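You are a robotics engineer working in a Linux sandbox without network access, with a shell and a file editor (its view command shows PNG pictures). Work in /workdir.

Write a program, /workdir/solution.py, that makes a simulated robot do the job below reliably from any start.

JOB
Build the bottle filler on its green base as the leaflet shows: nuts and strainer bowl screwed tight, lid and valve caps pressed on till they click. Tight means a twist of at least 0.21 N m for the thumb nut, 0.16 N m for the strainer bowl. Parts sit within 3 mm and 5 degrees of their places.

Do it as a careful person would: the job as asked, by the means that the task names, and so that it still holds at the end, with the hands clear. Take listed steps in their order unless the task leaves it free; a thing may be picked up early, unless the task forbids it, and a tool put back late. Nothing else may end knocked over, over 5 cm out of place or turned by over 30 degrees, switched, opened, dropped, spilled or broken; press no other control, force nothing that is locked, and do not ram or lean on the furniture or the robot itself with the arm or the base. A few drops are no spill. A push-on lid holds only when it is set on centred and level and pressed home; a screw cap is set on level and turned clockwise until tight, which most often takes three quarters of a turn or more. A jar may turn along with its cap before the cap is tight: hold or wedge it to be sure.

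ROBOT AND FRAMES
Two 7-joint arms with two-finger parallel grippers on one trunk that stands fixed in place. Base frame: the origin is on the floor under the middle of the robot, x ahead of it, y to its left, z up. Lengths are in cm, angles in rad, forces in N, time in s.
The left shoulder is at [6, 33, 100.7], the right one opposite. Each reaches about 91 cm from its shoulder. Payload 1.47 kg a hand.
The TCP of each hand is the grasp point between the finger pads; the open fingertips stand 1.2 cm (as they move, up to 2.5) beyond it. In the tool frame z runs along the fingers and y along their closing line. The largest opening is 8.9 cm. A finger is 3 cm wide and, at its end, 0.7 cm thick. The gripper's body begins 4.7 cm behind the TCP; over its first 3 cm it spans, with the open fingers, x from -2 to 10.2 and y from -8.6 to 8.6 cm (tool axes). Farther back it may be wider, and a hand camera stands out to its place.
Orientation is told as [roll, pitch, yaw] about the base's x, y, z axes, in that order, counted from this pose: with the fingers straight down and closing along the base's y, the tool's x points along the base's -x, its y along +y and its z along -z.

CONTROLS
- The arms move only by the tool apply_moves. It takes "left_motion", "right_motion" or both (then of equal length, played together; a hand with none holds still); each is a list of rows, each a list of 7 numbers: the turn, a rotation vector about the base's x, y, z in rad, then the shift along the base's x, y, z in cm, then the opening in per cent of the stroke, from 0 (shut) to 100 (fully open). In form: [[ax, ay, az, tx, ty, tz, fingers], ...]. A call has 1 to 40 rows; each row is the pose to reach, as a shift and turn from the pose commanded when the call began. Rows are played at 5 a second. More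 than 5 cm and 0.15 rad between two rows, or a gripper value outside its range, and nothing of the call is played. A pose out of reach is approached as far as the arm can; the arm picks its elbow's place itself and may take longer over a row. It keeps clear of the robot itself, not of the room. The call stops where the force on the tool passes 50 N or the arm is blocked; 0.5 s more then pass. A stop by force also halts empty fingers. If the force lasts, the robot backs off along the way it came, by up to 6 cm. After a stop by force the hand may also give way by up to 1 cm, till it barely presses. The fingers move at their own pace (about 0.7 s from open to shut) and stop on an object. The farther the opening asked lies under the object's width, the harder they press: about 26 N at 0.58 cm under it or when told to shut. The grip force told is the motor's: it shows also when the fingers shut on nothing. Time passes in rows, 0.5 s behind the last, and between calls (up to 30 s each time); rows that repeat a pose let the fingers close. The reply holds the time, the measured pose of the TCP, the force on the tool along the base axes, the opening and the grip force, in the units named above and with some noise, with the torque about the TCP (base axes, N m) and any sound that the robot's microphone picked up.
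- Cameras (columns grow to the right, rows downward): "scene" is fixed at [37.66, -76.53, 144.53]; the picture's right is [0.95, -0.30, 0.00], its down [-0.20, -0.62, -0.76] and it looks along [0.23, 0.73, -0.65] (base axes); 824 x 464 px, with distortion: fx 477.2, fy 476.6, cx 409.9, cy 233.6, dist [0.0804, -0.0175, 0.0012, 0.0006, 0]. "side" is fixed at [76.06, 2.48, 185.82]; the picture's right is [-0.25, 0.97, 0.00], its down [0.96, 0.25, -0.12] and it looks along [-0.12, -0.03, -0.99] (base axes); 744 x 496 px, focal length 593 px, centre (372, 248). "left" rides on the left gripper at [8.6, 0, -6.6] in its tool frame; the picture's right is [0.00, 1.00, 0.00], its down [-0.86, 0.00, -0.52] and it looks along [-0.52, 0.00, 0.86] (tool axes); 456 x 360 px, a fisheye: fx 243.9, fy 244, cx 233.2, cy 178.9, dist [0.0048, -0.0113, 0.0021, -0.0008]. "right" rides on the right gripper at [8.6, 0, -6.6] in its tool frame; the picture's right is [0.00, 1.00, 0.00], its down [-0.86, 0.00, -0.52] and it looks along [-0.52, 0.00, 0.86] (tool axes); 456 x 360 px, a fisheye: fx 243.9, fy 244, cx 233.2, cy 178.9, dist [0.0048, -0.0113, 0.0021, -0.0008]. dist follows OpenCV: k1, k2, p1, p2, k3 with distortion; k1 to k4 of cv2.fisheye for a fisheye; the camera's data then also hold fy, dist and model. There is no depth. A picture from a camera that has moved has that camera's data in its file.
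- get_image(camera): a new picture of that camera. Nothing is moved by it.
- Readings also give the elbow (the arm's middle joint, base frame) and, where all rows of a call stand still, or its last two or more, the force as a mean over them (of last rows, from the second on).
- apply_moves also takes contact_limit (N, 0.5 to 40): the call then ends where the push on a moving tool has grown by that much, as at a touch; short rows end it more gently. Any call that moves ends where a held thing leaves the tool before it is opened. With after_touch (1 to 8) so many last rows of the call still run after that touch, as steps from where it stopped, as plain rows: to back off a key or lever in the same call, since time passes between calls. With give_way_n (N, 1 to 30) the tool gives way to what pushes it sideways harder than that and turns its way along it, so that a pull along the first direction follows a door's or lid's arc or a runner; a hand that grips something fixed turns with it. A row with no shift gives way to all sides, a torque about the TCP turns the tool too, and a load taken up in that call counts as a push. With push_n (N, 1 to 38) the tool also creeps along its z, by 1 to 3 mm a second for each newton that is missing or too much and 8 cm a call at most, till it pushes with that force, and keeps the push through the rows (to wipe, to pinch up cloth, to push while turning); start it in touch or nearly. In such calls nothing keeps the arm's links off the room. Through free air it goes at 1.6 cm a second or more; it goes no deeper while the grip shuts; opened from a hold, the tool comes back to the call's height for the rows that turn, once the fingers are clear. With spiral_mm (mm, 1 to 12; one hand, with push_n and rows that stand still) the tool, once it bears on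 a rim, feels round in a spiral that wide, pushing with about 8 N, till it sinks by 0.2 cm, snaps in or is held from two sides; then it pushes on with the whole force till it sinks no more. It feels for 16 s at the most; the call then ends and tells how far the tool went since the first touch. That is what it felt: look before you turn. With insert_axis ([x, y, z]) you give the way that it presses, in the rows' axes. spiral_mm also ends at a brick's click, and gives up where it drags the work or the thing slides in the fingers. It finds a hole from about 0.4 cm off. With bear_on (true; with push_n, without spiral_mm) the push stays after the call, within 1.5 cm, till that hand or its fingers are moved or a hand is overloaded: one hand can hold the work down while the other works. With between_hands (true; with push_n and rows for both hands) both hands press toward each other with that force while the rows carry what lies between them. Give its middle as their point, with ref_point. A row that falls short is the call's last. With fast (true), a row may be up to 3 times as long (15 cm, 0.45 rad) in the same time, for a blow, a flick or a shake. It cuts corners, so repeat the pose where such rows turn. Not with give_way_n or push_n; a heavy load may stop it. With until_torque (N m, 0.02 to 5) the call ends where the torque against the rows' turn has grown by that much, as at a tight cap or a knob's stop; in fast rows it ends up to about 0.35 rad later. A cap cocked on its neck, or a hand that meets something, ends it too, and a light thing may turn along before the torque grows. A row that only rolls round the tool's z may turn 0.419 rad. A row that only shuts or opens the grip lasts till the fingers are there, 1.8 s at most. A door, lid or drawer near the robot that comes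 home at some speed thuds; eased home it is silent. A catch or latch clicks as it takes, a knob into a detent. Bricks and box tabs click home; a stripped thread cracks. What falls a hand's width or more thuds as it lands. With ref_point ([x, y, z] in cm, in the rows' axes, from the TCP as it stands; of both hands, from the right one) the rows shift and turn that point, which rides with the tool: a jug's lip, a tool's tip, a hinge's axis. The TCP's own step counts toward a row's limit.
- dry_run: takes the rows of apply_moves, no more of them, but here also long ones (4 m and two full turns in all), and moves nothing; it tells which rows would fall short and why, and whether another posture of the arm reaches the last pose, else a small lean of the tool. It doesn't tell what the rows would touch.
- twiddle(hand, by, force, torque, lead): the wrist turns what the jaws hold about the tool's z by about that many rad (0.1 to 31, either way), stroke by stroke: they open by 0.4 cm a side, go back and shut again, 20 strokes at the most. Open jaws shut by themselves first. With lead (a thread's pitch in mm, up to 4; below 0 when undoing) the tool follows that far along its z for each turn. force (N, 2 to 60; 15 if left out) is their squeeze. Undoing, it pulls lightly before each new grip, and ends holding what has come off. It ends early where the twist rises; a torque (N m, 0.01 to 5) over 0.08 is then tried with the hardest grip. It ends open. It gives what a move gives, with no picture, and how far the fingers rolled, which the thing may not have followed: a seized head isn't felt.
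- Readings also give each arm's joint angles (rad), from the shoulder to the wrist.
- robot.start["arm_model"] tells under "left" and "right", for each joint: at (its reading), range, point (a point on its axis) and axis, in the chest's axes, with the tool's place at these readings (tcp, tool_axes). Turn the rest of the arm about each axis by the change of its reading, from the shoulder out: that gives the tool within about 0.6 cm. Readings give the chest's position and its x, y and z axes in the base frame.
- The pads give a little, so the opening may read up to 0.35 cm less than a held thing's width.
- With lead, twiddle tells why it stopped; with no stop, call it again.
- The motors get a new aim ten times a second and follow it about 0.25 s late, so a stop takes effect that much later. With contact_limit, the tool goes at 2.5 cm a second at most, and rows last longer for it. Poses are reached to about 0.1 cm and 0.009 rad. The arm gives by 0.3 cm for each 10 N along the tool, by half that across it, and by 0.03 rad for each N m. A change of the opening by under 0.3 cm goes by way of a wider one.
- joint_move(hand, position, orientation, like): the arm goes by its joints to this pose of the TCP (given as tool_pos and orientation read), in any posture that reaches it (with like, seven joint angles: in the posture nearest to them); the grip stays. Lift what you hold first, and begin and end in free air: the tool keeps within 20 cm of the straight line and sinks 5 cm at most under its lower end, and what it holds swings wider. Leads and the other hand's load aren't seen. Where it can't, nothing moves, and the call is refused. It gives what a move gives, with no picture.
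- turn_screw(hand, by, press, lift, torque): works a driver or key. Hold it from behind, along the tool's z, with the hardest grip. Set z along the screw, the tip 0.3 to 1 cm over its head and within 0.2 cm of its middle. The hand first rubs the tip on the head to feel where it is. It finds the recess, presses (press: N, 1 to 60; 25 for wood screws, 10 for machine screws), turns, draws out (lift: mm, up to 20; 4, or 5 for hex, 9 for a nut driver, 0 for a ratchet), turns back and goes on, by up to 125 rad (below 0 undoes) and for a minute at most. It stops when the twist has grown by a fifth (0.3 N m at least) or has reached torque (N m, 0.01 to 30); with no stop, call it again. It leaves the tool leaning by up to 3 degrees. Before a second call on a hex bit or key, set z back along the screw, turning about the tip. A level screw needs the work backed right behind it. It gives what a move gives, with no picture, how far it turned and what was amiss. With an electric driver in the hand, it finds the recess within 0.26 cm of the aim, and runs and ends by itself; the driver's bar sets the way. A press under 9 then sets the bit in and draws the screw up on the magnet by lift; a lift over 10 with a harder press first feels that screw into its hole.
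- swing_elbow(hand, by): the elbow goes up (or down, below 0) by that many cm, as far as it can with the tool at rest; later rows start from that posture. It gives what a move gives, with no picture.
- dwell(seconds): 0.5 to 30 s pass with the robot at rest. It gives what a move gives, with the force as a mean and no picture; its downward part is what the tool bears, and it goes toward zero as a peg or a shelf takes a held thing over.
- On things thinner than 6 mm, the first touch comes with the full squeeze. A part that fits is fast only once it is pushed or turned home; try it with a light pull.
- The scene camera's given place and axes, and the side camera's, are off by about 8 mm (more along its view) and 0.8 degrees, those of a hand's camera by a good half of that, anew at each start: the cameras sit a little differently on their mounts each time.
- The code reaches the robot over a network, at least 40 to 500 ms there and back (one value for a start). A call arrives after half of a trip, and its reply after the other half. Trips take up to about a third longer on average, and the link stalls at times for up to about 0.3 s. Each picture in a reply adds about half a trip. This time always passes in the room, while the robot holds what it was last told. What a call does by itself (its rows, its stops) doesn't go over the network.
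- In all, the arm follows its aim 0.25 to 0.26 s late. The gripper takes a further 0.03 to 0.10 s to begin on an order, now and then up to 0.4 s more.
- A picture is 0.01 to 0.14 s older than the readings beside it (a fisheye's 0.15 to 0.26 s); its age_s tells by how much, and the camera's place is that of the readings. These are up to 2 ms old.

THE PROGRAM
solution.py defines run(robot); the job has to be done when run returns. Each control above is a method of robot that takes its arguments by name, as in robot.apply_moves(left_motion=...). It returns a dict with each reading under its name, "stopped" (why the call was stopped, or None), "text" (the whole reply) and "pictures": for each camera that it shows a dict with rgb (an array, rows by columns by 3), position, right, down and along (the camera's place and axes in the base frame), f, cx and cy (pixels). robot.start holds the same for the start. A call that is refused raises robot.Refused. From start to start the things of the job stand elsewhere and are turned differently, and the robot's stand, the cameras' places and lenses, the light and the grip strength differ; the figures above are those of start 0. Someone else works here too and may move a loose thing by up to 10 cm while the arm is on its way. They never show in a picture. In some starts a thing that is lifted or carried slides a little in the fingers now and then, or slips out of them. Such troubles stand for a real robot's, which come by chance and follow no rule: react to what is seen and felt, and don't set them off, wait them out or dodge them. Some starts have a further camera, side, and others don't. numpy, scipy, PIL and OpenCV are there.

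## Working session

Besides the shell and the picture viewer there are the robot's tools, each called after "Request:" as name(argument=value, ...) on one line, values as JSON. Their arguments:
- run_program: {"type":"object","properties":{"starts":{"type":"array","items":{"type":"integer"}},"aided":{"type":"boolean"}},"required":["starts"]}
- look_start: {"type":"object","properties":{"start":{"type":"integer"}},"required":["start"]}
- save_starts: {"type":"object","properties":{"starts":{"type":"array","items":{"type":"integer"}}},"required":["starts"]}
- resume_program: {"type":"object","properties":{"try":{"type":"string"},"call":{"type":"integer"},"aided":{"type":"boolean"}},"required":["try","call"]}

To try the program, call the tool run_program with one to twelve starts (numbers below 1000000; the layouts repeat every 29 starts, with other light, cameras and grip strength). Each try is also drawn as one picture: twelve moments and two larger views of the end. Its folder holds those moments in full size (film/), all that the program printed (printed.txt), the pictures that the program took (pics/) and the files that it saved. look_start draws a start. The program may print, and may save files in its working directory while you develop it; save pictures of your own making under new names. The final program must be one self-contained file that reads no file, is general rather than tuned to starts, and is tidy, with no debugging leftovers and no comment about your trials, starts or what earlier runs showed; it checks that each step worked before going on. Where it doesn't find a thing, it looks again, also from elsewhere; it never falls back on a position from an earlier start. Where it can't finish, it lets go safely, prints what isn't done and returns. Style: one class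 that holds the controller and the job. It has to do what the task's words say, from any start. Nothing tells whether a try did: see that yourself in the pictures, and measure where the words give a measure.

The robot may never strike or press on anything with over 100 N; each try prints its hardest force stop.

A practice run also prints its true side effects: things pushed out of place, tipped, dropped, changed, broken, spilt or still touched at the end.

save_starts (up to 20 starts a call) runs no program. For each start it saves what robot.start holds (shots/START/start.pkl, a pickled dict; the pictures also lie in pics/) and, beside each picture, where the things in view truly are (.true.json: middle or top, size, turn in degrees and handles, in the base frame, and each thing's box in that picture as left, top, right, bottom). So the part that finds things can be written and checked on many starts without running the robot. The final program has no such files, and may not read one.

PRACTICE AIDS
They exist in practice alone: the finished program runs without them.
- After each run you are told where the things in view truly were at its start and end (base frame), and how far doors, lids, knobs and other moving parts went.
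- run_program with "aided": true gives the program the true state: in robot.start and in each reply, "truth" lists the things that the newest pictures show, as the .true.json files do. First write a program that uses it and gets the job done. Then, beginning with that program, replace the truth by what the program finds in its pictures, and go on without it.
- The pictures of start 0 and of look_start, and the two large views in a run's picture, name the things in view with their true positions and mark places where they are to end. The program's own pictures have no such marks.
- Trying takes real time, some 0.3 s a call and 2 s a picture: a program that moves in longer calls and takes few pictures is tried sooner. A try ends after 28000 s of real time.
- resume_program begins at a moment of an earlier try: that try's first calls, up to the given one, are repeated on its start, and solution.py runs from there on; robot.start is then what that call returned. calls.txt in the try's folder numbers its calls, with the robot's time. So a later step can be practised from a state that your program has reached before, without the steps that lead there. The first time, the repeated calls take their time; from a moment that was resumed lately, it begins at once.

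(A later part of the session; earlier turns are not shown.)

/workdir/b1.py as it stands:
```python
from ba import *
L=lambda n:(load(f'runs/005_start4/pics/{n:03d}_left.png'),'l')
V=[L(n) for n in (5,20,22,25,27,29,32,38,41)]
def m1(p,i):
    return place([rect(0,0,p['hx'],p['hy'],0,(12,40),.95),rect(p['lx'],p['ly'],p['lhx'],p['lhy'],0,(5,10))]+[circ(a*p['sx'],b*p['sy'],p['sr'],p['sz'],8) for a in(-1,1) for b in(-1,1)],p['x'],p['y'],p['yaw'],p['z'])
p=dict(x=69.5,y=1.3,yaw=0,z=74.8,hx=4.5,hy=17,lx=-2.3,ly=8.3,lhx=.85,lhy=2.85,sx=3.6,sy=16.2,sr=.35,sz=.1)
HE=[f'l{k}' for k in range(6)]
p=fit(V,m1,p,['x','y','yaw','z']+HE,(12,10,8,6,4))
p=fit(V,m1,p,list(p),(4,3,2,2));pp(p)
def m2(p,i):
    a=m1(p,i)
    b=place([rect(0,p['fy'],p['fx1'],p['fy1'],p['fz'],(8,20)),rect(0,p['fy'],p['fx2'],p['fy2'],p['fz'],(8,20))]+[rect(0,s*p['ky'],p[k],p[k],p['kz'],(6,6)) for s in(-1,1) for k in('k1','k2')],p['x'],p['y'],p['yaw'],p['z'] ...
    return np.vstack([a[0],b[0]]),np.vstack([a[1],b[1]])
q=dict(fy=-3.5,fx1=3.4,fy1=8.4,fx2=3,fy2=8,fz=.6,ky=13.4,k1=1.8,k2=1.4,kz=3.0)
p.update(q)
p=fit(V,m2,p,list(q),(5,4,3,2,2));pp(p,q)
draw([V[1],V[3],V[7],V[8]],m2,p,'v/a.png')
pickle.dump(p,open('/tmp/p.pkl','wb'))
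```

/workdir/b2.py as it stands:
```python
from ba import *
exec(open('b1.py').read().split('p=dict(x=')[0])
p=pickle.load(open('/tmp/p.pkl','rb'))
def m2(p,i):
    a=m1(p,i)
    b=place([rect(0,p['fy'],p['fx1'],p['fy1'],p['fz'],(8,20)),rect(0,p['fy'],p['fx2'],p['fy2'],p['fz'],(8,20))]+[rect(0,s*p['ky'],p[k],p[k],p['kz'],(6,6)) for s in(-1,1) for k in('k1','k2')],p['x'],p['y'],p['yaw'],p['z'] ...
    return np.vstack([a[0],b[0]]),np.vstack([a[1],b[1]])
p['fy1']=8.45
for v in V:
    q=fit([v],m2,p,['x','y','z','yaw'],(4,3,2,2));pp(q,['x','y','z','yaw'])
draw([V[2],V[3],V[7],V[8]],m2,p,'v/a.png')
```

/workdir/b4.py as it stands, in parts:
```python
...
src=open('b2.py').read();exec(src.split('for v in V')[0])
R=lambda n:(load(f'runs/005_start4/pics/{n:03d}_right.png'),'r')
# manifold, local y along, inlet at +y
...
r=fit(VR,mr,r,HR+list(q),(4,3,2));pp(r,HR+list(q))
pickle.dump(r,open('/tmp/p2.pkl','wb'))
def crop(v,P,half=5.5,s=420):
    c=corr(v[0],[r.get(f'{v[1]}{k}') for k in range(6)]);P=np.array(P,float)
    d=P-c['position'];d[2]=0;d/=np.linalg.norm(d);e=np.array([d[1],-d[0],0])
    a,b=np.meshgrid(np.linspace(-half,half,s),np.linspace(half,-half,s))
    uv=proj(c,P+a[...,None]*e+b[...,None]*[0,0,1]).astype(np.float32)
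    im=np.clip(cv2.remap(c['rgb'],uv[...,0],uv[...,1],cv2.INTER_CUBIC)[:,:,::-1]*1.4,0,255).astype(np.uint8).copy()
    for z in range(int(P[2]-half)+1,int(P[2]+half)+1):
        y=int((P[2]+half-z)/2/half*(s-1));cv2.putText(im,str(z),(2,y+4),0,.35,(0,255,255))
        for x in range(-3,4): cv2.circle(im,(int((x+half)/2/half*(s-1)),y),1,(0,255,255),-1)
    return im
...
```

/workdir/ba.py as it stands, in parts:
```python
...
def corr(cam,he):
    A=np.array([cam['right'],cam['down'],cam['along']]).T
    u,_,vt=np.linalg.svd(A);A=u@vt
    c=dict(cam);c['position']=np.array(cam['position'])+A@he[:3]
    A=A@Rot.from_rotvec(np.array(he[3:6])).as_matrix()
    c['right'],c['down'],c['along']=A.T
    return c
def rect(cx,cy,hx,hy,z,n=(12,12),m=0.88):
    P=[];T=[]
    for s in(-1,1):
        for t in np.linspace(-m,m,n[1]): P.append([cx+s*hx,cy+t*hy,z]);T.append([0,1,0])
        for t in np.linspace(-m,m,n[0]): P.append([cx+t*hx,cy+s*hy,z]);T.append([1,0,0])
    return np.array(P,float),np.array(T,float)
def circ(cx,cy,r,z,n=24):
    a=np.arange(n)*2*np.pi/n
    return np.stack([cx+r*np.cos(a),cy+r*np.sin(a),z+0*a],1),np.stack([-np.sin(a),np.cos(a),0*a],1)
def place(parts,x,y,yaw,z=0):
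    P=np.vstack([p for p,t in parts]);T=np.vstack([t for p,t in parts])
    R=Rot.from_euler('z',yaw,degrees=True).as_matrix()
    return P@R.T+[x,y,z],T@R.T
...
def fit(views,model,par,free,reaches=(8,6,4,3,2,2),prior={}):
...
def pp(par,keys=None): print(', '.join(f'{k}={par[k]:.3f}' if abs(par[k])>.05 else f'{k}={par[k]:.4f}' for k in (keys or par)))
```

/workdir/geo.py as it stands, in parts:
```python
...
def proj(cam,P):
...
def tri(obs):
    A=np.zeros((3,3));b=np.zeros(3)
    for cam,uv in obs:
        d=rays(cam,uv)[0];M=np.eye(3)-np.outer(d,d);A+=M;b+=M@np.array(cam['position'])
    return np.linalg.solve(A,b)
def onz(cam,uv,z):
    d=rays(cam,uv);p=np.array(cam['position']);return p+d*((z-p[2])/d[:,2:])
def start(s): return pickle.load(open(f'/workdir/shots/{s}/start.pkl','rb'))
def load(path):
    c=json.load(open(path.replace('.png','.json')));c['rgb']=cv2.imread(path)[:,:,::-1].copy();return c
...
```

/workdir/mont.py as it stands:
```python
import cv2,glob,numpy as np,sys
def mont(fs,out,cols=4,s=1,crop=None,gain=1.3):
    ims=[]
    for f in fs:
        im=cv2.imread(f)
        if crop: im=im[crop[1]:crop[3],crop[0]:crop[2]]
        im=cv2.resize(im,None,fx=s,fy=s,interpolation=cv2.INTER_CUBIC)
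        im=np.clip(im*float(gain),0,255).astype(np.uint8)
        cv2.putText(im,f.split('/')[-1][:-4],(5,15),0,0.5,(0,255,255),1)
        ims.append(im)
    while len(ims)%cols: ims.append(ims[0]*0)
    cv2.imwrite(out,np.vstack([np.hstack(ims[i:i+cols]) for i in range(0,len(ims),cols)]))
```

Request:
run_program(starts=[4])

```text
start 4: the program ran to its end; ended at 96 s after 52 calls; force stops 0; side effects: none; picture: runs/007_start4/film.png
truly, at the start (base frame, cm): drip pan middle [56.6, 33.3, 74.9], turned -95.0 degrees; bottle nest middle [65.6, 33.0, 75.4], turned -85.0 degrees; sample bottle middle [73.4, 37.7, 78.1], turned -123.0 degrees; sample bottle middle [78.8, 23.7, 78.1], turned -103.0 degrees; sample bottle middle [73.6, 22.9, 78.1], turned -96.0 degrees; filler column middle [73.0, -22.5, 83.1], turned -90.0 degrees; filler column middle [73.0, -27.7, 83.1], turned -90.0 degrees; manifold middle [57.7, -2.7, 75.9], turned -85.0 degrees; filling spout middle [73.0, -32.7, 79.3], turned -90.0 degrees; filling spout middle [73.0, -37.5, 79.3], turned -90.0 degrees; filling spout middle [73.0, -42.3, 79.3], turned -90.0 degrees; strainer middle [55.8, -33.0, 75.9], turned -91.0 degrees; thumb nut middle [79.7, 15.0, 74.8], turned -89.0 degrees; thumb nut middle [79.1, -9.7, 74.8], turned -122.0 degrees; valve cap middle [65.4, -25.2, 75.0], turned -100.0 degrees; valve cap middle [65.8, -32.1, 75.0], turned -73.0 degrees
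truly, at the end (base frame, cm): drip pan middle [56.6, 33.3, 74.9], turned -95.0 degrees; bottle nest middle [65.6, 33.0, 75.4], turned -85.0 degrees; sample bottle middle [73.4, 37.7, 78.1], turned -123.0 degrees; sample bottle middle [78.8, 23.7, 78.1], turned -103.0 degrees; sample bottle middle [73.6, 22.9, 78.1], turned -96.0 degrees; filler column middle [73.0, -22.5, 83.1], turned -90.0 degrees; filler column middle [73.0, -27.7, 83.1], turned -90.0 degrees; manifold middle [57.7, -2.7, 75.9], turned -85.0 degrees; filling spout middle [73.0, -32.7, 79.3], turned -90.0 degrees; filling spout middle [73.0, -37.5, 79.3], turned -90.0 degrees; filling spout middle [73.0, -42.3, 79.3], turned -90.0 degrees; strainer middle [55.8, -33.0, 75.9], turned -91.0 degrees; thumb nut middle [79.7, 15.0, 74.8], turned -89.0 degrees; thumb nut middle [79.1, -9.7, 74.8], turned -122.0 degrees; valve cap middle [65.4, -25.2, 75.0], turned -100.0 degrees; valve cap middle [65.8, -32.1, 75.0], turned -73.0 degrees
3, 0.318, 0.106]
 26.1 [64.88, 7.83, 87.93] [-0.004, 0.003, -2.098] F [0.1, -0.3, -0.5] T [0.02, 0.0, 0.01] w 8.89 0.0 q [0.208, 0.686, 0.283, 1.347, -0.201, 1.14, 1.559]
 29.4 [62.9, 5.96, 90.09] [0.004, -0.347, -1.044] F [0.2, -0.8, 0.6] T [-0.01, 0.01, -0.01] w 8.89 0.0 q [0.204, 0.424, 0.215, 1.784, 0.192, 0.672, 2.353]
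 35.8 [71.95, 24.26, 97.0] [-0.002, 0.609, 2.967] F [-0.6, -0.4, -0.8] T [-0.01, 0.01, -0.01] w 8.89 0.1 q [-0.236, 0.337, 0.382, 1.888, -0.232, 0.337, 0.11]
 45.3 [63.12, -25.08, 98.98] [0.002, 0.356, -1.574] F [-0.2, -0.3, -0.4] T [0.01, 0.01, 0.04] w 8.86 0.1 q [0.333, 0.363, -0.403, 1.566, 0.518, 1.295, -1.772]
 47.9 [68.89, -9.94, 89.74] [0.001, 0.52, -1.571] F [0.1, -0.9, -0.5] T [0.0, 0.0, 0.01] w 8.86 0.0 q [0.38, 0.696, -0.262, 1.354, 0.764, 1.133, -1.731]
 50.5 [67.93, -6.16, 86.06] [0.002, 0.086, -1.573] F [-0.1, -0.5, 0.0] T [0.05, 0.0, -0.02] w 8.86 0.0 q [0.63, 0.836, -0.401, 1.183, 0.408, 1.161, -1.375]
 54.4 [69.09, -5.87, 86.19] [-0.005, 0.44, -2.962] F [0.3, -0.4, 0.7] T [0.01, -0.02, 0.0] w 8.86 0.1 q [1.047, 0.754, -0.745, 1.66, 0.689, 0.534, -0.162]
 56.8 [70.84, -7.98, 92.04] [0.003, 0.607, -2.616] F [-0.1, 0.0, 0.5] T [0.0, 0.0, 0.01] w 8.86 0.0 q [0.812, 0.546, -0.504, 1.737, 0.817, 0.407, -0.754]
 60.9 [63.11, -6.06, 87.86] [0.0, 0.003, 2.092] F [-0.4, 0.1, 0.8] T [-0.02, -0.02, -0.02] w 8.86 0.0 q [1.065, 0.864, -0.951, 1.375, 0.703, 1.258, 1.117]
 64.2 [61.1, -3.88, 90.21] [0.006, -0.352, 1.045] F [1.0, -0.1, -0.1] T [-0.01, 0.04, 0.01] w 8.86 0.1 q [1.302, 0.691, -1.089, 1.751, 1.045, 0.984, 1.908]
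 70.0 [60.88, -42.85, 82.99] [0.0, 0.173, 3.14] F [0.4, 0.3, -0.5] T [0.02, -0.01, 0.0] w 8.86 0.1 q [0.553, 0.508, -0.789, 2.007, 0.625, 0.677, -0.613]
 75.3 [54.99, -26.13, 85.0] [0.0, -0.438, 1.574] F [0.8, 0.4, 0.2] T [0.0, -0.02, 0.0] w 8.86 0.0 q [0.908, 0.471, -1.031, 2.063, 0.967, 1.124, 0.908]
 78.2 [59.49, -49.89, 81.91] [-0.004, -0.349, 1.567] F [-0.1, -0.1, -0.2] T [0.0, -0.03, -0.02] w 8.86 0.1 q [0.288, 0.838, -0.958, 1.625, 0.983, 1.367, 0.613]
 86.2 [50.35, -2.2, 106.04] [-0.004, -0.96, 1.578] F [0.3, 0.5, -0.1] T [0.02, 0.02, 0.0] w 8.86 0.0 q [1.918, 0.169, -1.7, 2.039, 1.229, 1.222, 1.267]
 89.9 [50.02, 14.15, 94.99] [-0.001, 0.0, 1.569] F [0.7, 0.5, 0.0] T [0.03, 0.04, -0.01] w 3.07 0.0 q [-0.162, 0.056, 0.578, 2.037, -0.037, 1.058, -1.141]
 93.6 [50.12, 13.94, 94.99] [0.002, -0.002, -3.14] F [0.6, 0.2, -0.6] T [0.02, -0.01, -0.04] w 3.07 0.1 q [-0.091, 0.061, 0.508, 2.03, -0.031, 1.059, 0.431]
```

View /workdir/v/a.png

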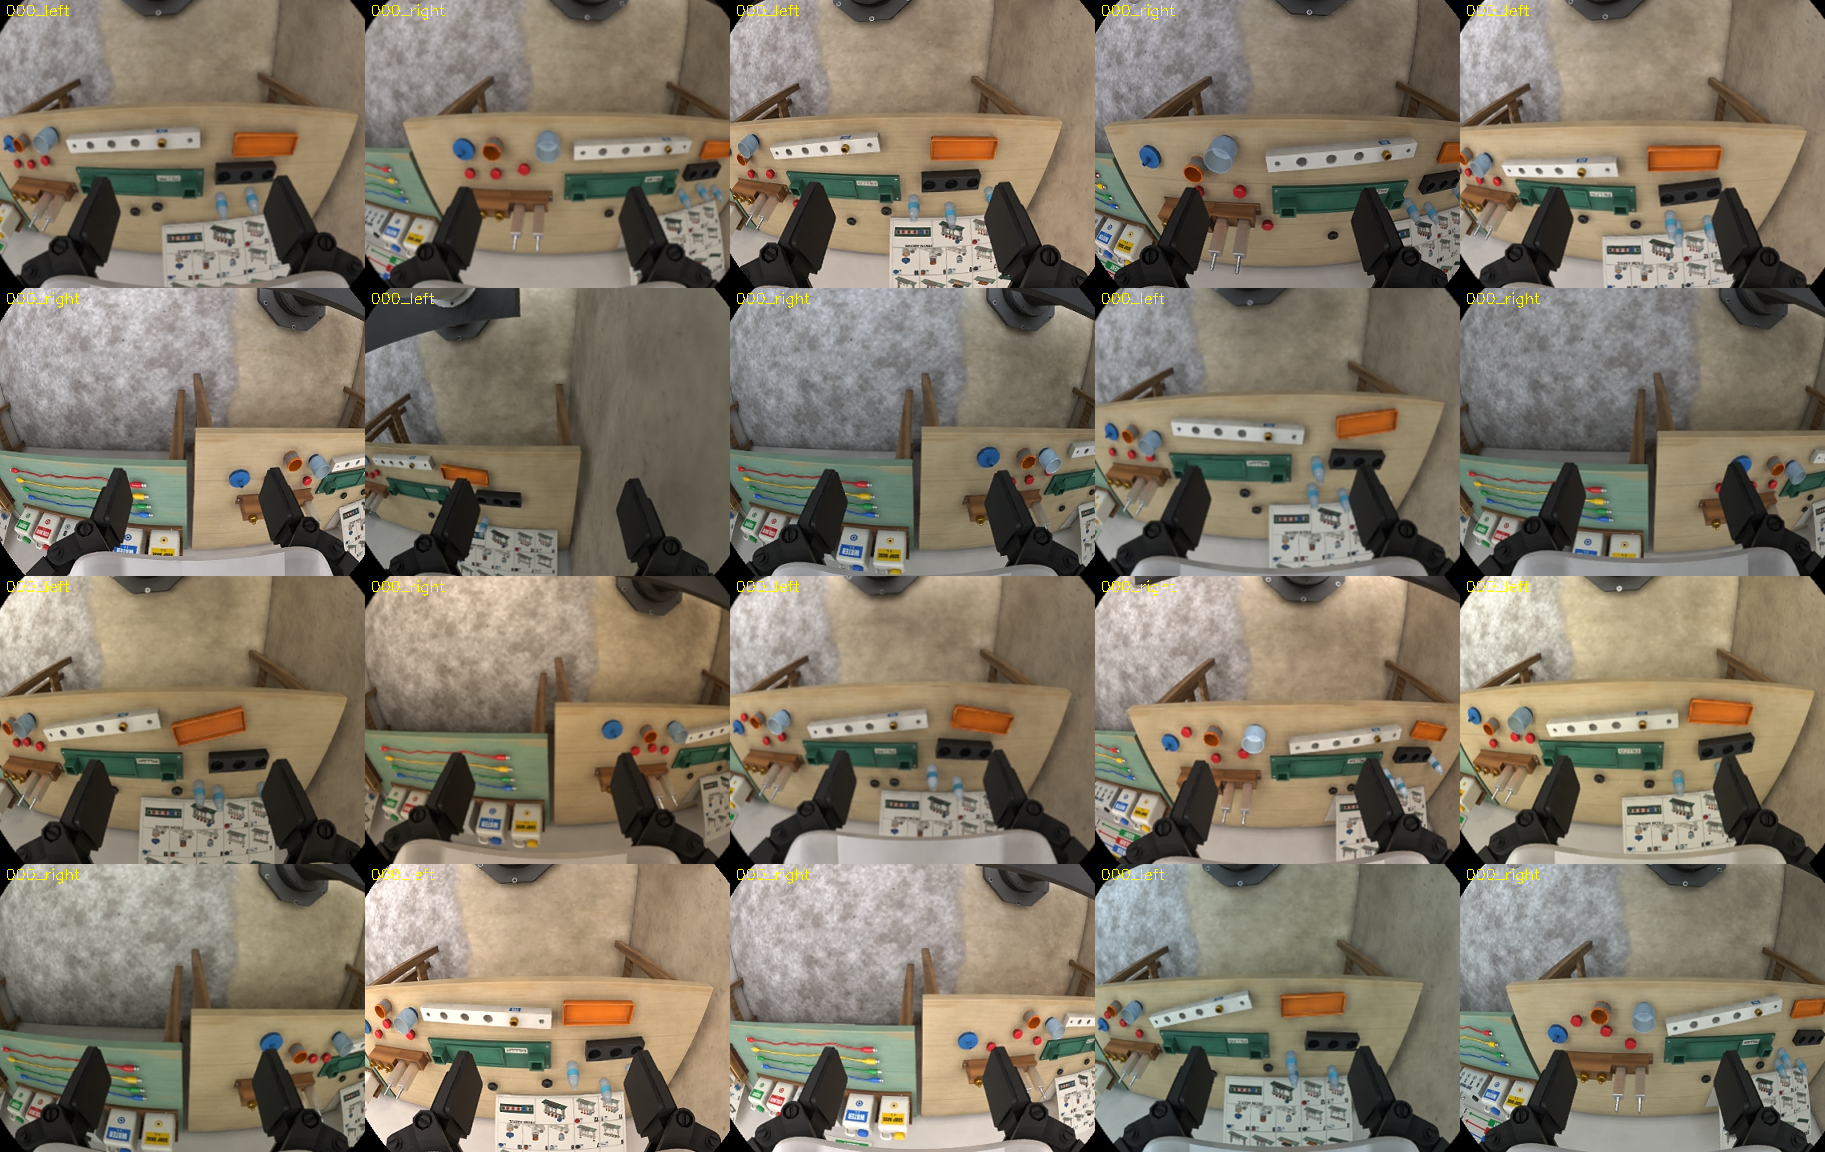

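```bash
cd /workdir; ls runs/007_start4/pics/*.png | xargs -n1 basename | tr '\n' ' '; python3 - <<'E'
from mont import *
fs=sorted(glob.glob('runs/007_start4/pics/*.png'))[4:]
mont(fs[:18],'v/a.png',6,0.66,None,1.2)
from ba import *
p=pickle.load(open('/tmp/p2.pkl','rb'))
ims=[]
for f in fs[-3:]:
    c=corr(load(f),[p[f'r{k}'] for k in range(6)])
    P=np.array([50.05,14,95.]);s=600;half=12
    a,b=np.meshgrid(np.linspace(-half,half,s),np.linspace(20,-4,s))
    uv=proj(c,P+a[...,None]*[1,0,0]+b[...,None]*[0,0,1]).astype(np.float32)
    im=np.clip(cv2.remap(c['rgb'],uv[...,0],uv[...,1],cv2.INTER_CUBIC)[:,:,::-1]*1.6,0,255).astype(np.uint8).copy()
    for z in range(-3,20):
        y=int((20-z)/24*(s-1));cv2.putText(im,str(z),(2,y+4),0,.35,(0,255,255))
        for x in range(-11,12): cv2.circle(im,(int((x+half)/2/half*(s-1)),y),1,(0,255,255) if x%5 else (255,0,255),-1)
    ims.append(im)
cv2.imwrite('v/b.png',np.hstack(ims))
E
```

```text
000_left.png 000_right.png 000_scene.png 000_side.png 006_left.png 008_left.png 010_left.png 013_left.png 016_left.png 018_left.png 021_left.png 025_left.png 030_right.png 033_right.png 035_right.png 038_right.png 040_right.png 043_right.png 045_right.png 049_right.png 053_right.png 056_right.png 061_right.png 064_right.png 066_right.png 
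```

View /workdir/v/a.png

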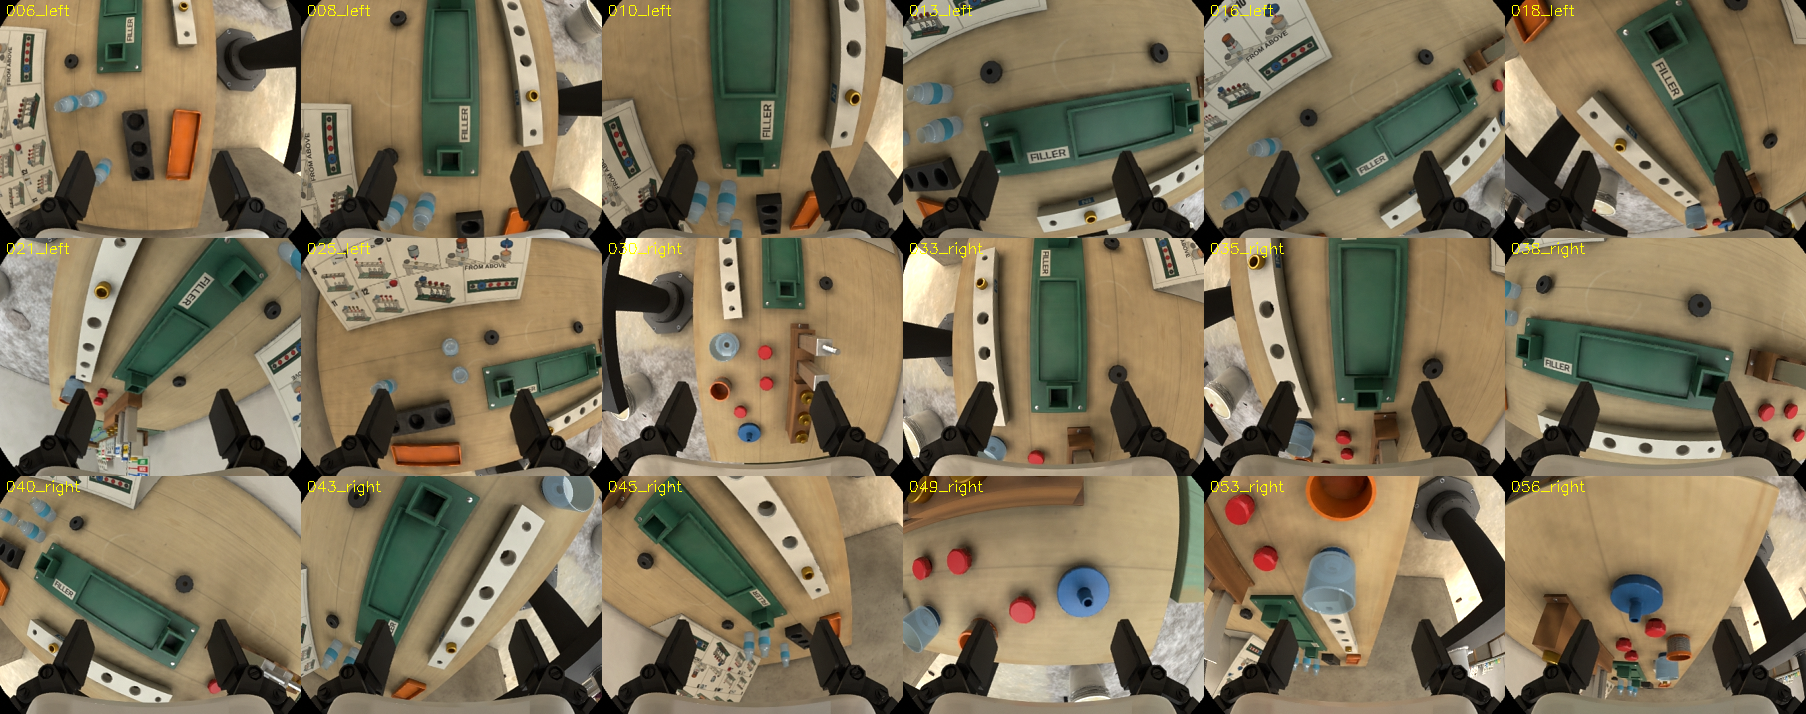

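View /workdir/v/b.png

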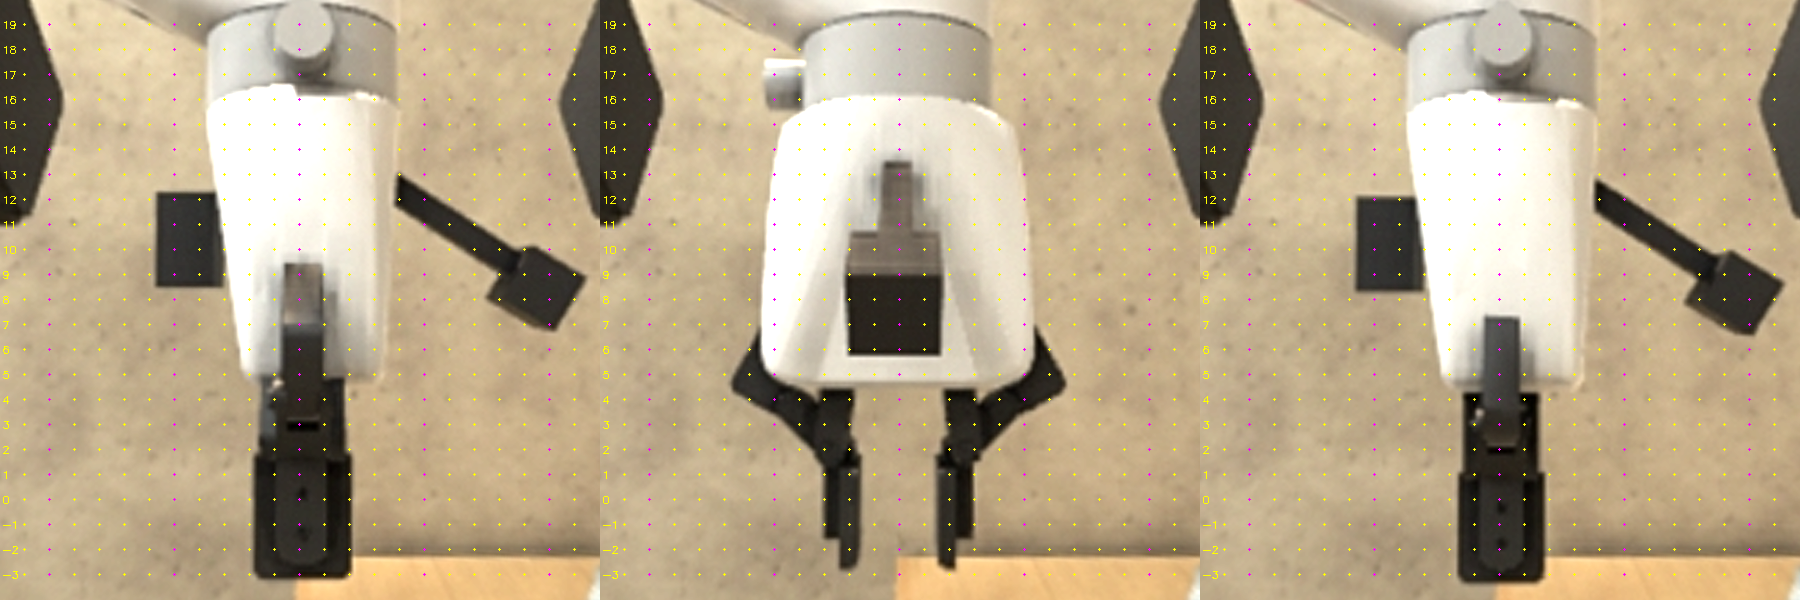

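```bash
cd /workdir; cat > b5.py <<'E'
from ba import *
src=open('b2.py').read();exec(src.split('for v in V')[0])
p=pickle.load(open('/tmp/p2.pkl','rb'))
L7=lambda n:(load(f'runs/007_start4/pics/{n:03d}_left.png'),'l')
R7=lambda n:(load(f'runs/007_start4/pics/{n:03d}_right.png'),'r')
R5=lambda n:(load(f'runs/005_start4/pics/{n:03d}_right.png'),'r')
V=[L7(n) for n in(6,8,10,13,16,18,21,25)]+[R7(n) for n in(30,33,35,38,40,43,45)]
HE=[f'{h}{k}' for h in'lr' for k in range(6)]
p=fit(V,m1,p,['x','y','yaw','z']+HE,(6,4,3))
K='x y yaw z hx hy lx ly lhx lhy sx sy sr sz fy fx1 fy1 fx2 fy2 fz ky k1 k2 kz'.split()
p=fit(V,m2,p,K+HE,(3,2,2));pp(p,K+HE)
pickle.dump(p,open('/tmp/p3.pkl','wb'))
def go(name,VV,m,q,fixed={},re=(5,4,3,2,2)):
    r=fit(VV,m,dict(p,**q,**fixed),list(q),re);print(name,end=' ');pp(r,q);return r
C=lambda v:corr(v[0],[p[f'{v[1]}{k}'] for k in range(6)])
def rings(*ks): return lambda p,i:place([circ(0,0,p[r],p[z]) for r,z in ks],p['x'],p['y'],0,74)
xy=lambda v,uv,z:onz(C(v),uv,z)[0]
VL=[R7(30),R7(49),R7(56),R5(44),R5(52),R5(58)]
a=xy(R5(52),(204,150),75.4);print(a)
r=go('lid',VL,rings(('r','z1')),dict(x=a[0],y=a[1],r=2.9,z1=1.4));lid=r
VB=[R7(30),R7(53),R5(44),R5(47),R5(49),R5(61)]
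a=xy(R5(47),(227,192),79.2);print(a)
r=go('bowl',VB,rings(('r','z1')),dict(x=a[0],y=a[1],r=2.7,z1=5.2));bowl=r
go('strainer',[R7(30),R5(44),R5(49),R5(54),R5(61),R5(58)],rings(('r','z1'),('r2','z1')),dict(x=55.8,y=-33,r=2.2,r2=1.9,z1=3.8))
go('cap',[R7(30),R5(44),R5(47),R5(54),R5(61),R5(58),R7(49),R5(65)],rings(('r','z1')),dict(x=65.8,y=-32.1,r=1.45,z1=2))
go('spout',[R5(44),R5(58),R5(61),R5(65),R5(69)],rings(('r','z1'),('r2','z2')),dict(x=73,y=-37.5,r=1.3,z1=8.3,r2=.45,z2=9.6))
go('nut',V[2:5]+V[9:13],rings(('r','z1'),('r2','z1')),dict(x=79.1,y=-9.7,r=1.45,z1=1.7,r2=.4))
def mm(p,i):
    return place([rect(0,0,p['mx'],p['my'],0,(5,40),.93)]+[circ(0,s*p['e'],p['er'],0,12) for s in(-1,1)]+[circ(0,p['h0']+k*p['hd'],p['hr'],0,16) for k in(-1,0,1)]+[circ(0,p['ny'],p['nr'],p['nz'],16),circ(0,p['ny'],p['ni'],p['nz'],16)],p['x'],p['y'],p['yaw'],p['z'])
go('mani',[V[i] for i in(1,2,5,6,9,10,12,13,14)]+[L(29),L(32)],mm,dict(x=57.7,y=-2.7,yaw=5,z=76.6,mx=1.8,my=15.5,e=13.5,er=.58,h0=-3.5,hd=5.5,hr=1.05,ny=7.5,nr=.85,ni=.55,nz=1.2))
def mn(p,i):
    return place([rect(0,0,p['mx'],p['my'],0,(8,25),.93)]+[circ(0,k*p['hd'],p['hr'],0,24) for k in(-1,0,1)],p['x'],p['y'],p['yaw'],p['z'])
go('nest',[L(n) for n in(5,12,14,16)]+[V[0]],mn,dict(x=65.6,y=33,yaw=5,z=76.8,mx=2.4,my=7.4,hd=5.5,hr=1.65))
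def ml(p,i):
    P,T=rect(p['h']/2,0,p['h']/2,p['w']/2,0,(20,20),.95);R=Rot.from_euler('y',-p['a'],degrees=True).as_matrix()
    return place([(P@R.T,T@R.T)],p['x'],p['y'],p['yaw'],p['z'])
VV=[(load(f'runs/004_start4/pics/{n:03d}_left.png'),'l') for n in(3,6,13,20)]+[V[0],V[7],V[4]]
print(tri([(C(VV[0]),(72,80)),(C(VV[2]),(89,48)),(C(VV[5]),(329,92))]),tri([(C(VV[0]),(369,78)),(C(VV[2]),(413,63)),(C(VV[5]),(70,138))]),tri([(C(VV[0]),(76,290)),(C(VV[1]),(24,277))]))
def crop(v,P,half=5,s=450):
    c=C(v);P=np.array(P,float)
    d=P-c['position'];print(np.degrees(np.arctan2(-d[2],np.hypot(*d[:2]))).round(),end=' ');d[2]=0;d/=np.linalg.norm(d);e=np.array([d[1],-d[0],0])
    a,b=np.meshgrid(np.linspace(-half,half,s),np.linspace(half,-half,s))
    uv=proj(c,P+a[...,None]*e+b[...,None]*[0,0,1]).astype(np.float32)
    im=np.clip(cv2.remap(c['rgb'],uv[...,0],uv[...,1],cv2.INTER_CUBIC)[:,:,::-1]*1.4,0,255).astype(np.uint8).copy()
    for z in range(int(P[2]-half)+1,int(P[2]+half)+1):
        y=int((P[2]+half-z)/2/half*(s-1));cv2.putText(im,str(z-74),(2,y+4),0,.35,(0,255,255))
        for x in range(-3,4): cv2.circle(im,(int((x+half)/2/half*(s-1)),y),1,(0,255,255),-1)
    return im
ims=[crop(R7(56),[lid['x'],lid['y'],75]),crop(R7(53),[bowl['x'],bowl['y'],76]),crop(R7(45),[bowl['x'],bowl['y'],76]) if 0 else crop(R5(52),[bowl['x'],bowl['y'],76.5]),crop(L(16),[73.4,37.7,78])]
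cv2.imwrite('v/b.png',np.hstack(ims))
E
python3 b5.py | grep -v '^n \['
```

```text
x=69.460, y=1.086, yaw=0.166, z=74.817, hx=4.471, hy=16.991, lx=-2.186, ly=8.415, lhx=0.830, lhy=2.832, sx=3.512, sy=16.108, sr=0.332, sz=0.075, fy=-3.597, fx1=3.384, fy1=8.587, fx2=3.030, fy2=8.134, fz=0.537, ky=13.509, k1=1.786, k2=1.362, kz=3.217, l0=0.0347, l1=-0.195, l2=0.167, l3=-0.0060, l4=0.0070, l5=0.0001, r0=0.230, r1=0.313, r2=0.0450, r3=-0.0043, r4=0.0045, r5=0.0023
[ 61.53607196 -46.45946023  75.4       ]
lid x=61.667, y=-46.026, r=2.868, z1=1.136
[ 57.45898886 -23.45691912  79.2       ]
bowl x=57.554, y=-23.524, r=2.472, z1=5.951
strainer x=55.814, y=-32.932, r=1.916, r2=1.916, z1=3.525
cap x=65.753, y=-32.092, r=1.468, z1=1.692
spout x=73.004, y=-37.444, r=1.254, z1=8.224, r2=0.480, z2=9.375
nut x=79.063, y=-9.617, r=1.483, z1=1.504, r2=0.362
mani x=57.664, y=-2.649, yaw=5.086, z=76.446, mx=1.829, my=15.533, e=13.520, er=0.548, h0=-3.514, hd=5.505, hr=1.015, ny=7.819, nr=0.557, ni=0.557, nz=1.224
nest x=65.561, y=33.065, yaw=5.403, z=76.646, mx=2.382, my=7.379, hd=5.516, hr=1.668
[87.61541409  6.67915608 74.89325545] [88.26648466 48.06256887 74.66389495] [102.66943784   6.44936084 100.61495081]
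36.0 41.0 23.0 33.0 
```

View /workdir/v/b.png

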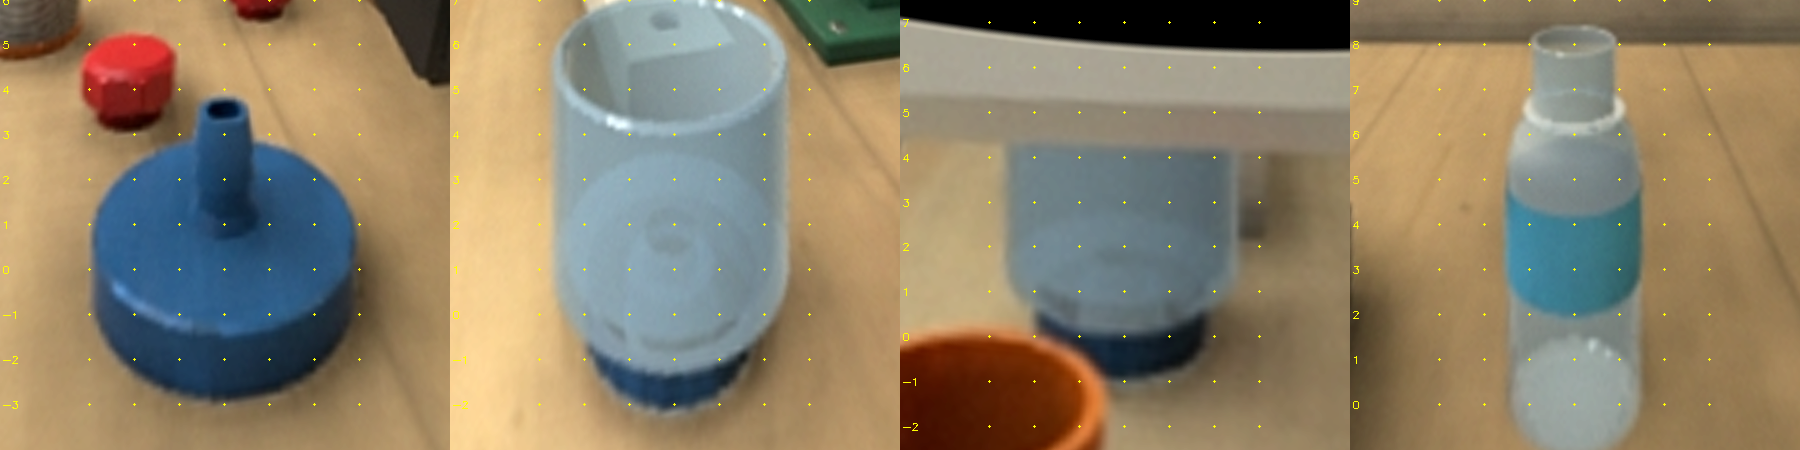

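```bash
cd /workdir; cat > b6.py <<'E'
from ba import *
import io,contextlib
src=open('b5.py').read();exec(src.split('p=fit(V,m1')[0])
p=pickle.load(open('/tmp/p3.pkl','rb'))
V+=[L(n) for n in (5,20,22,25,27,29,32,38,41)]
p=fit(V,m2,p,['x','y','z','yaw']+HE,(4,3,2,2));pp(p,['x','y','z','yaw']+HE)
for v in V:
    h=v[1]
    with contextlib.redirect_stdout(io.StringIO()): q=fit([v],m2,p,['x','y','z','yaw'],(4,3,2,2))
    with contextlib.redirect_stdout(io.StringIO()) as o: r=fit([v],m2,p,[f'{h}{k}' for k in range(6)],(4,3,2,2))
    print(h,v[0]['position'],np.round(v[0]['along'],2),np.round([q[k]-p[k] for k in('x','y','z','yaw')],2),np.round([(r[f'{h}{k}']-p[f'{h}{k}'])*(1 if k<3 else 57.3) for k in range(6)],2),o.getvalue().split('med')[1].strip())
E
python3 b6.py
```

```text
n [166, 286, 228, 319, 357, 249, 346, 293, 173, 278, 234, 328, 365, 259, 348, 87, 180, 198, 232, 221, 169, 182, 213, 327] med [0.26, 0.28, 0.33, 0.28, 0.31, 0.25, 0.53, 0.38, 0.46, 0.27, 0.37, 0.28, 0.22, 0.41, 0.54, 0.41, 0.39, 1.01, 0.68, 0.46, 0.94, 0.81, 0.54, 0.46]
x=69.455, y=1.089, z=74.827, yaw=0.102, l0=0.056, l1=-0.200, l2=0.145, l3=-0.0062, l4=0.0057, l5=0.0011, r0=0.230, r1=0.322, r2=0.0454, r3=-0.0043, r4=0.0042, r5=0.0031
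l [62.93, 20.88, 106.06] [-0.01  0.2  -0.98] [-0.01  0.02  0.04  0.06] [-0.03  0.06  0.12  0.19 -0.05  0.11] [0.3]
l [68.82, 8.13, 99.76] [ 0.    0.02 -1.  ] [ 0.02 -0.01  0.02 -0.06] [-0.08  0.    0.02 -0.01  0.24 -0.06] [0.26]
l [68.87, 0.01, 93.52] [-0.    0.44 -0.9 ] [-0.02 -0.04 -0.01 -0.02] [-0.14 -0.02 -0.   -0.17  0.34  0.14] [0.21]
l [74.15, 7.28, 95.68] [-0.11  0.02 -0.99] [-0.01  0.01  0.   -0.01] [-0.03 -0.1   0.03 -0.26  0.1  -0.01] [0.26]
l [73.92, 8.6, 102.24] [ 0.05 -0.03 -1.  ] [-0.03  0.03 -0.01 -0.03] [-0.07 -0.08  0.03 -0.12  0.17 -0.06] [0.2]
l [69.19, 15.34, 94.5] [-0.26 -0.44 -0.86] [0.   0.01 0.01 0.05] [-0.01  0.02  0.02  0.07  0.03  0.08] [0.22]
l [57.61, 15.0, 93.31] [ 0.39 -0.67 -0.63] [-0.03 -0.02 -0.04 -0.01] [ 0.08 -0.15 -0.03 -0.37 -0.13  0.17] [0.34]
l [75.15, 23.74, 107.3] [ 0.06 -0.01 -1.  ] [0.05 0.04 0.12 0.04] [-0.4  -0.1   1.13 -0.65  1.31 -0.31] [0.34]
r [63.16, -19.24, 108.21] [ 0.   -0.19 -0.98] [-0.12 -0.05  0.28  0.09] [-0.03  0.29  0.53  0.82  0.27 -0.  ] [0.26]
r [68.91, -5.7, 99.78] [ 0.   -0.02 -1.  ] [ 0.02 -0.01  0.05  0.01] [ 0.4   0.06  0.08  0.15 -0.96  0.  ] [0.2]
r [67.92, 1.91, 93.41] [ 0.   -0.44 -0.9 ] [ 0.02 -0.03 -0.01  0.04] [-0.02 -0.16 -0.04 -0.36 -0.01  0.04] [0.27]
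r [74.05, -4.98, 95.87] [-0.1  -0.01 -0.99] [ 0.01 -0.02  0.01 -0.04] [ 0.02 -0.09  0.03 -0.26 -0.11 -0.06] [0.28]
r [73.71, -6.28, 102.42] [ 0.06  0.03 -1.  ] [ 0.01  0.    0.   -0.06] [ 0.05 -0.01  0.03 -0.05 -0.12 -0.03] [0.19]
r [67.44, -13.5, 94.53] [-0.26  0.44 -0.86] [ 0.02  0.01  0.06 -0.02] [-0.2  -0.22 -0.09 -0.68  0.56  0.29] [0.21]
r [55.91, -12.85, 93.45] [ 0.39  0.68 -0.63] [ 0.06  0.08 -0.03 -0.06] [ 0.01 -0.17 -0.09 -0.21  0.01 -0.22] [0.36]
l [59.92, 24.95, 101.94] [ 0.    0.28 -0.96] [-0.03 -0.06 -0.01 -0.09] [ 0.12 -0.16  0.42  0.12 -0.53 -0.27] [0.31]
l [69.83, 8.51, 90.52] [-0.    0.27 -0.96] [ 0.02  0.    0.02 -0.02] [-0.25 -0.05  0.03 -0.15  0.92  0.27] [0.26]
l [69.87, -4.34, 90.11] [-0.    0.28 -0.96] [0.07 0.08 0.06 0.15] [-0.01 -0.05  0.04  0.15  0.31  0.25] [0.27]
l [69.8, -13.76, 90.51] [ 0.    0.27 -0.96] [-0.05 -0.04  0.06  0.04] [ 0.03  0.06  0.07  0.13 -0.28 -0.02] [0.35]
l [72.83, -6.19, 89.69] [ 0.01  0.36 -0.93] [-0.02 -0.02  0.04  0.06] [-0.1  -0.08  0.09 -0.16  0.3   0.2 ] [0.33]
l [56.69, 4.15, 90.01] [-0.01  0.27 -0.96] [ 0.1   0.04 -0.25 -0.02] [ 0.2  -0.22 -0.   -0.47 -0.71 -0.57] [0.39]
l [58.12, -11.73, 90.6] [-0.01  0.28 -0.96] [-0.03  0.01 -0.12 -0.07] [ 0.01  0.09 -0.01  0.34 -0.33 -0.03] [0.43]
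l [77.5, 12.82, 87.83] [-0.52 -0.   -0.85] [ 0.02 -0.02  0.08  0.06] [ 0.01  0.01  0.06  0.19 -0.1   0.05] [0.47]
l [77.97, -0.01, 87.92] [-0.51 -0.   -0.86] [-0.    0.05 -0.01 -0.01] [ 0.11  0.08 -0.02  0.32 -0.16 -0.02] [0.34]
```

```bash
cd /workdir; cat > c1.py <<'E'
from geo import *
from mont import *
def feats(rgb):
    f=cv2.GaussianBlur(rgb.astype(np.float32),(0,0),.7)+6
    r,g,b=f.transpose(2,0,1);wood=(r>1.03*g)&(r<1.4*g)&(g>1.15*b)&(g<1.6*b)&(r>70)
    l=np.log(f/np.median(f[wood],0));return np.stack([l.mean(2),l[...,0]-l[...,1],l[...,2]-l[...,1]],2),np.median(f[wood],0)
S={'005_start4/pics/044_right':dict(cap=[(223,173),(269,119)],lid=[(243,60),(265,75)],bowl=[(283,232),(285,250),(272,235)],str_rim=[(300,155),(314,170)],str_in=[(300,170)],brass=[(145,92),(160,140),(150,145)],rack=[(175,120),(150,115)],green=[(200,320)],mani=[(268,280)],col=[(163,222),(150,250)],table=[(100,100),(320,120),(230,250)]),
'005_start4/pics/005_left':dict(nut=[(72,42)],nest=[(178,160),(175,135)],pan=[(265,170),(290,150)],label=[(102,96),(122,220)],bot=[(88,98),(118,96),(132,212)],leaf=[(25,120),(40,270)],floor=[(410,150),(380,250)],table=[(230,60),(100,160),(216,180),(250,300)]),
'005_start4/pics/014_left':dict(nest=[(225,140),(232,180)],pan=[(350,160)],label=[(105,35),(45,60)],bot=[(80,20),(130,45),(20,55)],table=[(280,180),(170,180),(300,150)]),
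'007_start4/pics/025_left':dict(nut=[(283,148)],bot=[(226,165),(241,206)],label=[(126,222)],leaf=[(200,90),(320,25)],green=[(350,215)],mani=[(435,262)],table=[(350,140),(180,180),(100,180)]),
'005_start4/pics/054_right':dict(cap=[(214,166),(322,70)],str_rim=[(385,140)],str_in=[(385,170)],mesh=[(348,145)],brass=[(48,225),(20,120)],rack=[(100,150),(70,60)],bowl=[(300,270)],hub=[(305,238)])}
for f,d in S.items():
    F,w=feats(load(f'runs/{f}.png')['rgb']);print(f,w)
    for k,v in d.items(): print('   ',k,*[np.round(F[y,x].astype(float),2) for x,y in v])
print([tuple(feats(start(s)['pictures']['left']['rgb'])[1].round().astype(int).tolist()) for s in range(0,29,2)])
E
python3 c1.py
```

```text
005_start4/pics/044_right [136.90695 120.79045  91.62351]
    cap [-0.47  1.12  0.35] [-0.28  0.89  0.31]
    lid [-0.23 -0.56  0.61] [-0.11 -0.5   0.6 ]
    bowl [-0.15 -0.25  0.31] [-0.2  -0.23  0.24] [-0.08 -0.26  0.32]
    str_rim [-0.08  0.33 -0.15] [-0.86  0.64 -0.51]
    str_in [-1.36  0.6  -0.26]
    brass [-0.6   0.16 -0.85] [-0.83  0.18 -1.01] [-0.6   0.17 -0.76]
    rack [-0.27  0.19 -0.14] [-0.55  0.18 -0.15]
    green [-0.69 -0.71  0.03]
    mani [ 0.42 -0.12  0.2 ]
    col [-0.7   0.16 -0.06] [-0.22 -0.08  0.21]
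    table [-0.01 -0.   -0.01] [ 0.14 -0.01  0.02] [ 0.01 -0.02  0.01]
005_start4/pics/005_left [131.18076 109.62749  81.63256]
    nut [-2.16 -0.09  0.13]
    nest [-0.92 -0.12  0.17] [-1.49 -0.1   0.16]
    pan [-0.2   0.5  -0.61] [-0.27  0.29 -0.15]
    label [ 0.23 -0.27  0.3 ] [-0.11 -0.84  0.45]
    bot [-0.   -0.27  0.31] [ 0.04 -0.5   0.36] [ 0.02 -0.25  0.3 ]
    leaf [-0.23 -0.17  0.07] [ 0.25 -0.09  0.12]
    floor [ 0.45 -0.08  0.1 ] [-0.23 -0.07  0.08]
    table [ 0.16  0.01 -0.05] [-0.06  0.01 -0.08] [-0.21  0.03 -0.04] [ 0.02  0.01 -0.07]
005_start4/pics/014_left [133.23898 110.75046  79.40175]
    nest [-0.66 -0.13  0.21] [-1.6  -0.04  0.18]
    pan [-0.11  0.47 -0.42]
    label [ 0.11 -0.3   0.33] [-0.23 -0.78  0.41]
    bot [ 0.13 -0.29  0.35] [ 0.04 -0.25  0.33] [ 0.19 -0.29  0.36]
    table [-0.1   0.01 -0.01] [-0.18  0.   -0.03] [-0.15  0.01  0.01]
007_start4/pics/025_left [138.82594  116.646675  84.58351 ]
    nut [-0.84 -0.13  0.23]
    bot [ 0.04 -0.24  0.33] [-0.01 -0.24  0.32]
    label [-0.04 -0.24  0.3 ]
    leaf [-0.98  0.05  0.09] [ 0.38 -0.11  0.17]
    green [-0.32 -0.48  0.14]
    mani [ 0.46 -0.12  0.19]
    table [ 0.09  0.01 -0.01] [-0.1   0.01 -0.04] [-0.08  0.01 -0.04]
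005_start4/pics/054_right [131.77457  116.040115  90.82304 ]
    cap [-0.57  1.27  0.33] [-0.2   0.81  0.27]
    str_rim [-0.56  0.52 -0.61]
    str_in [-1.75  1.16 -0.85]
    mesh [-0.75 -0.    0.03]
    brass [-0.99  0.21 -1.51] [-1.19  0.3  -1.72]
    rack [-0.53  0.25 -0.26] [-0.39  0.24 -0.28]
    bowl [-0.17 -0.3   0.32]
    hub [-1.4  -0.44  0.45]
[(145, 129, 105), (146, 131, 103), (135, 122, 97), (156, 140, 118), (155, 136, 112), (133, 114, 89), (139, 128, 107), (152, 137, 108), (143, 129, 106), (146, 127, 101), (139, 119, 94), (132, 116, 96), (191, 166, 134), (157, 140, 112), (210, 187, 149)]
```

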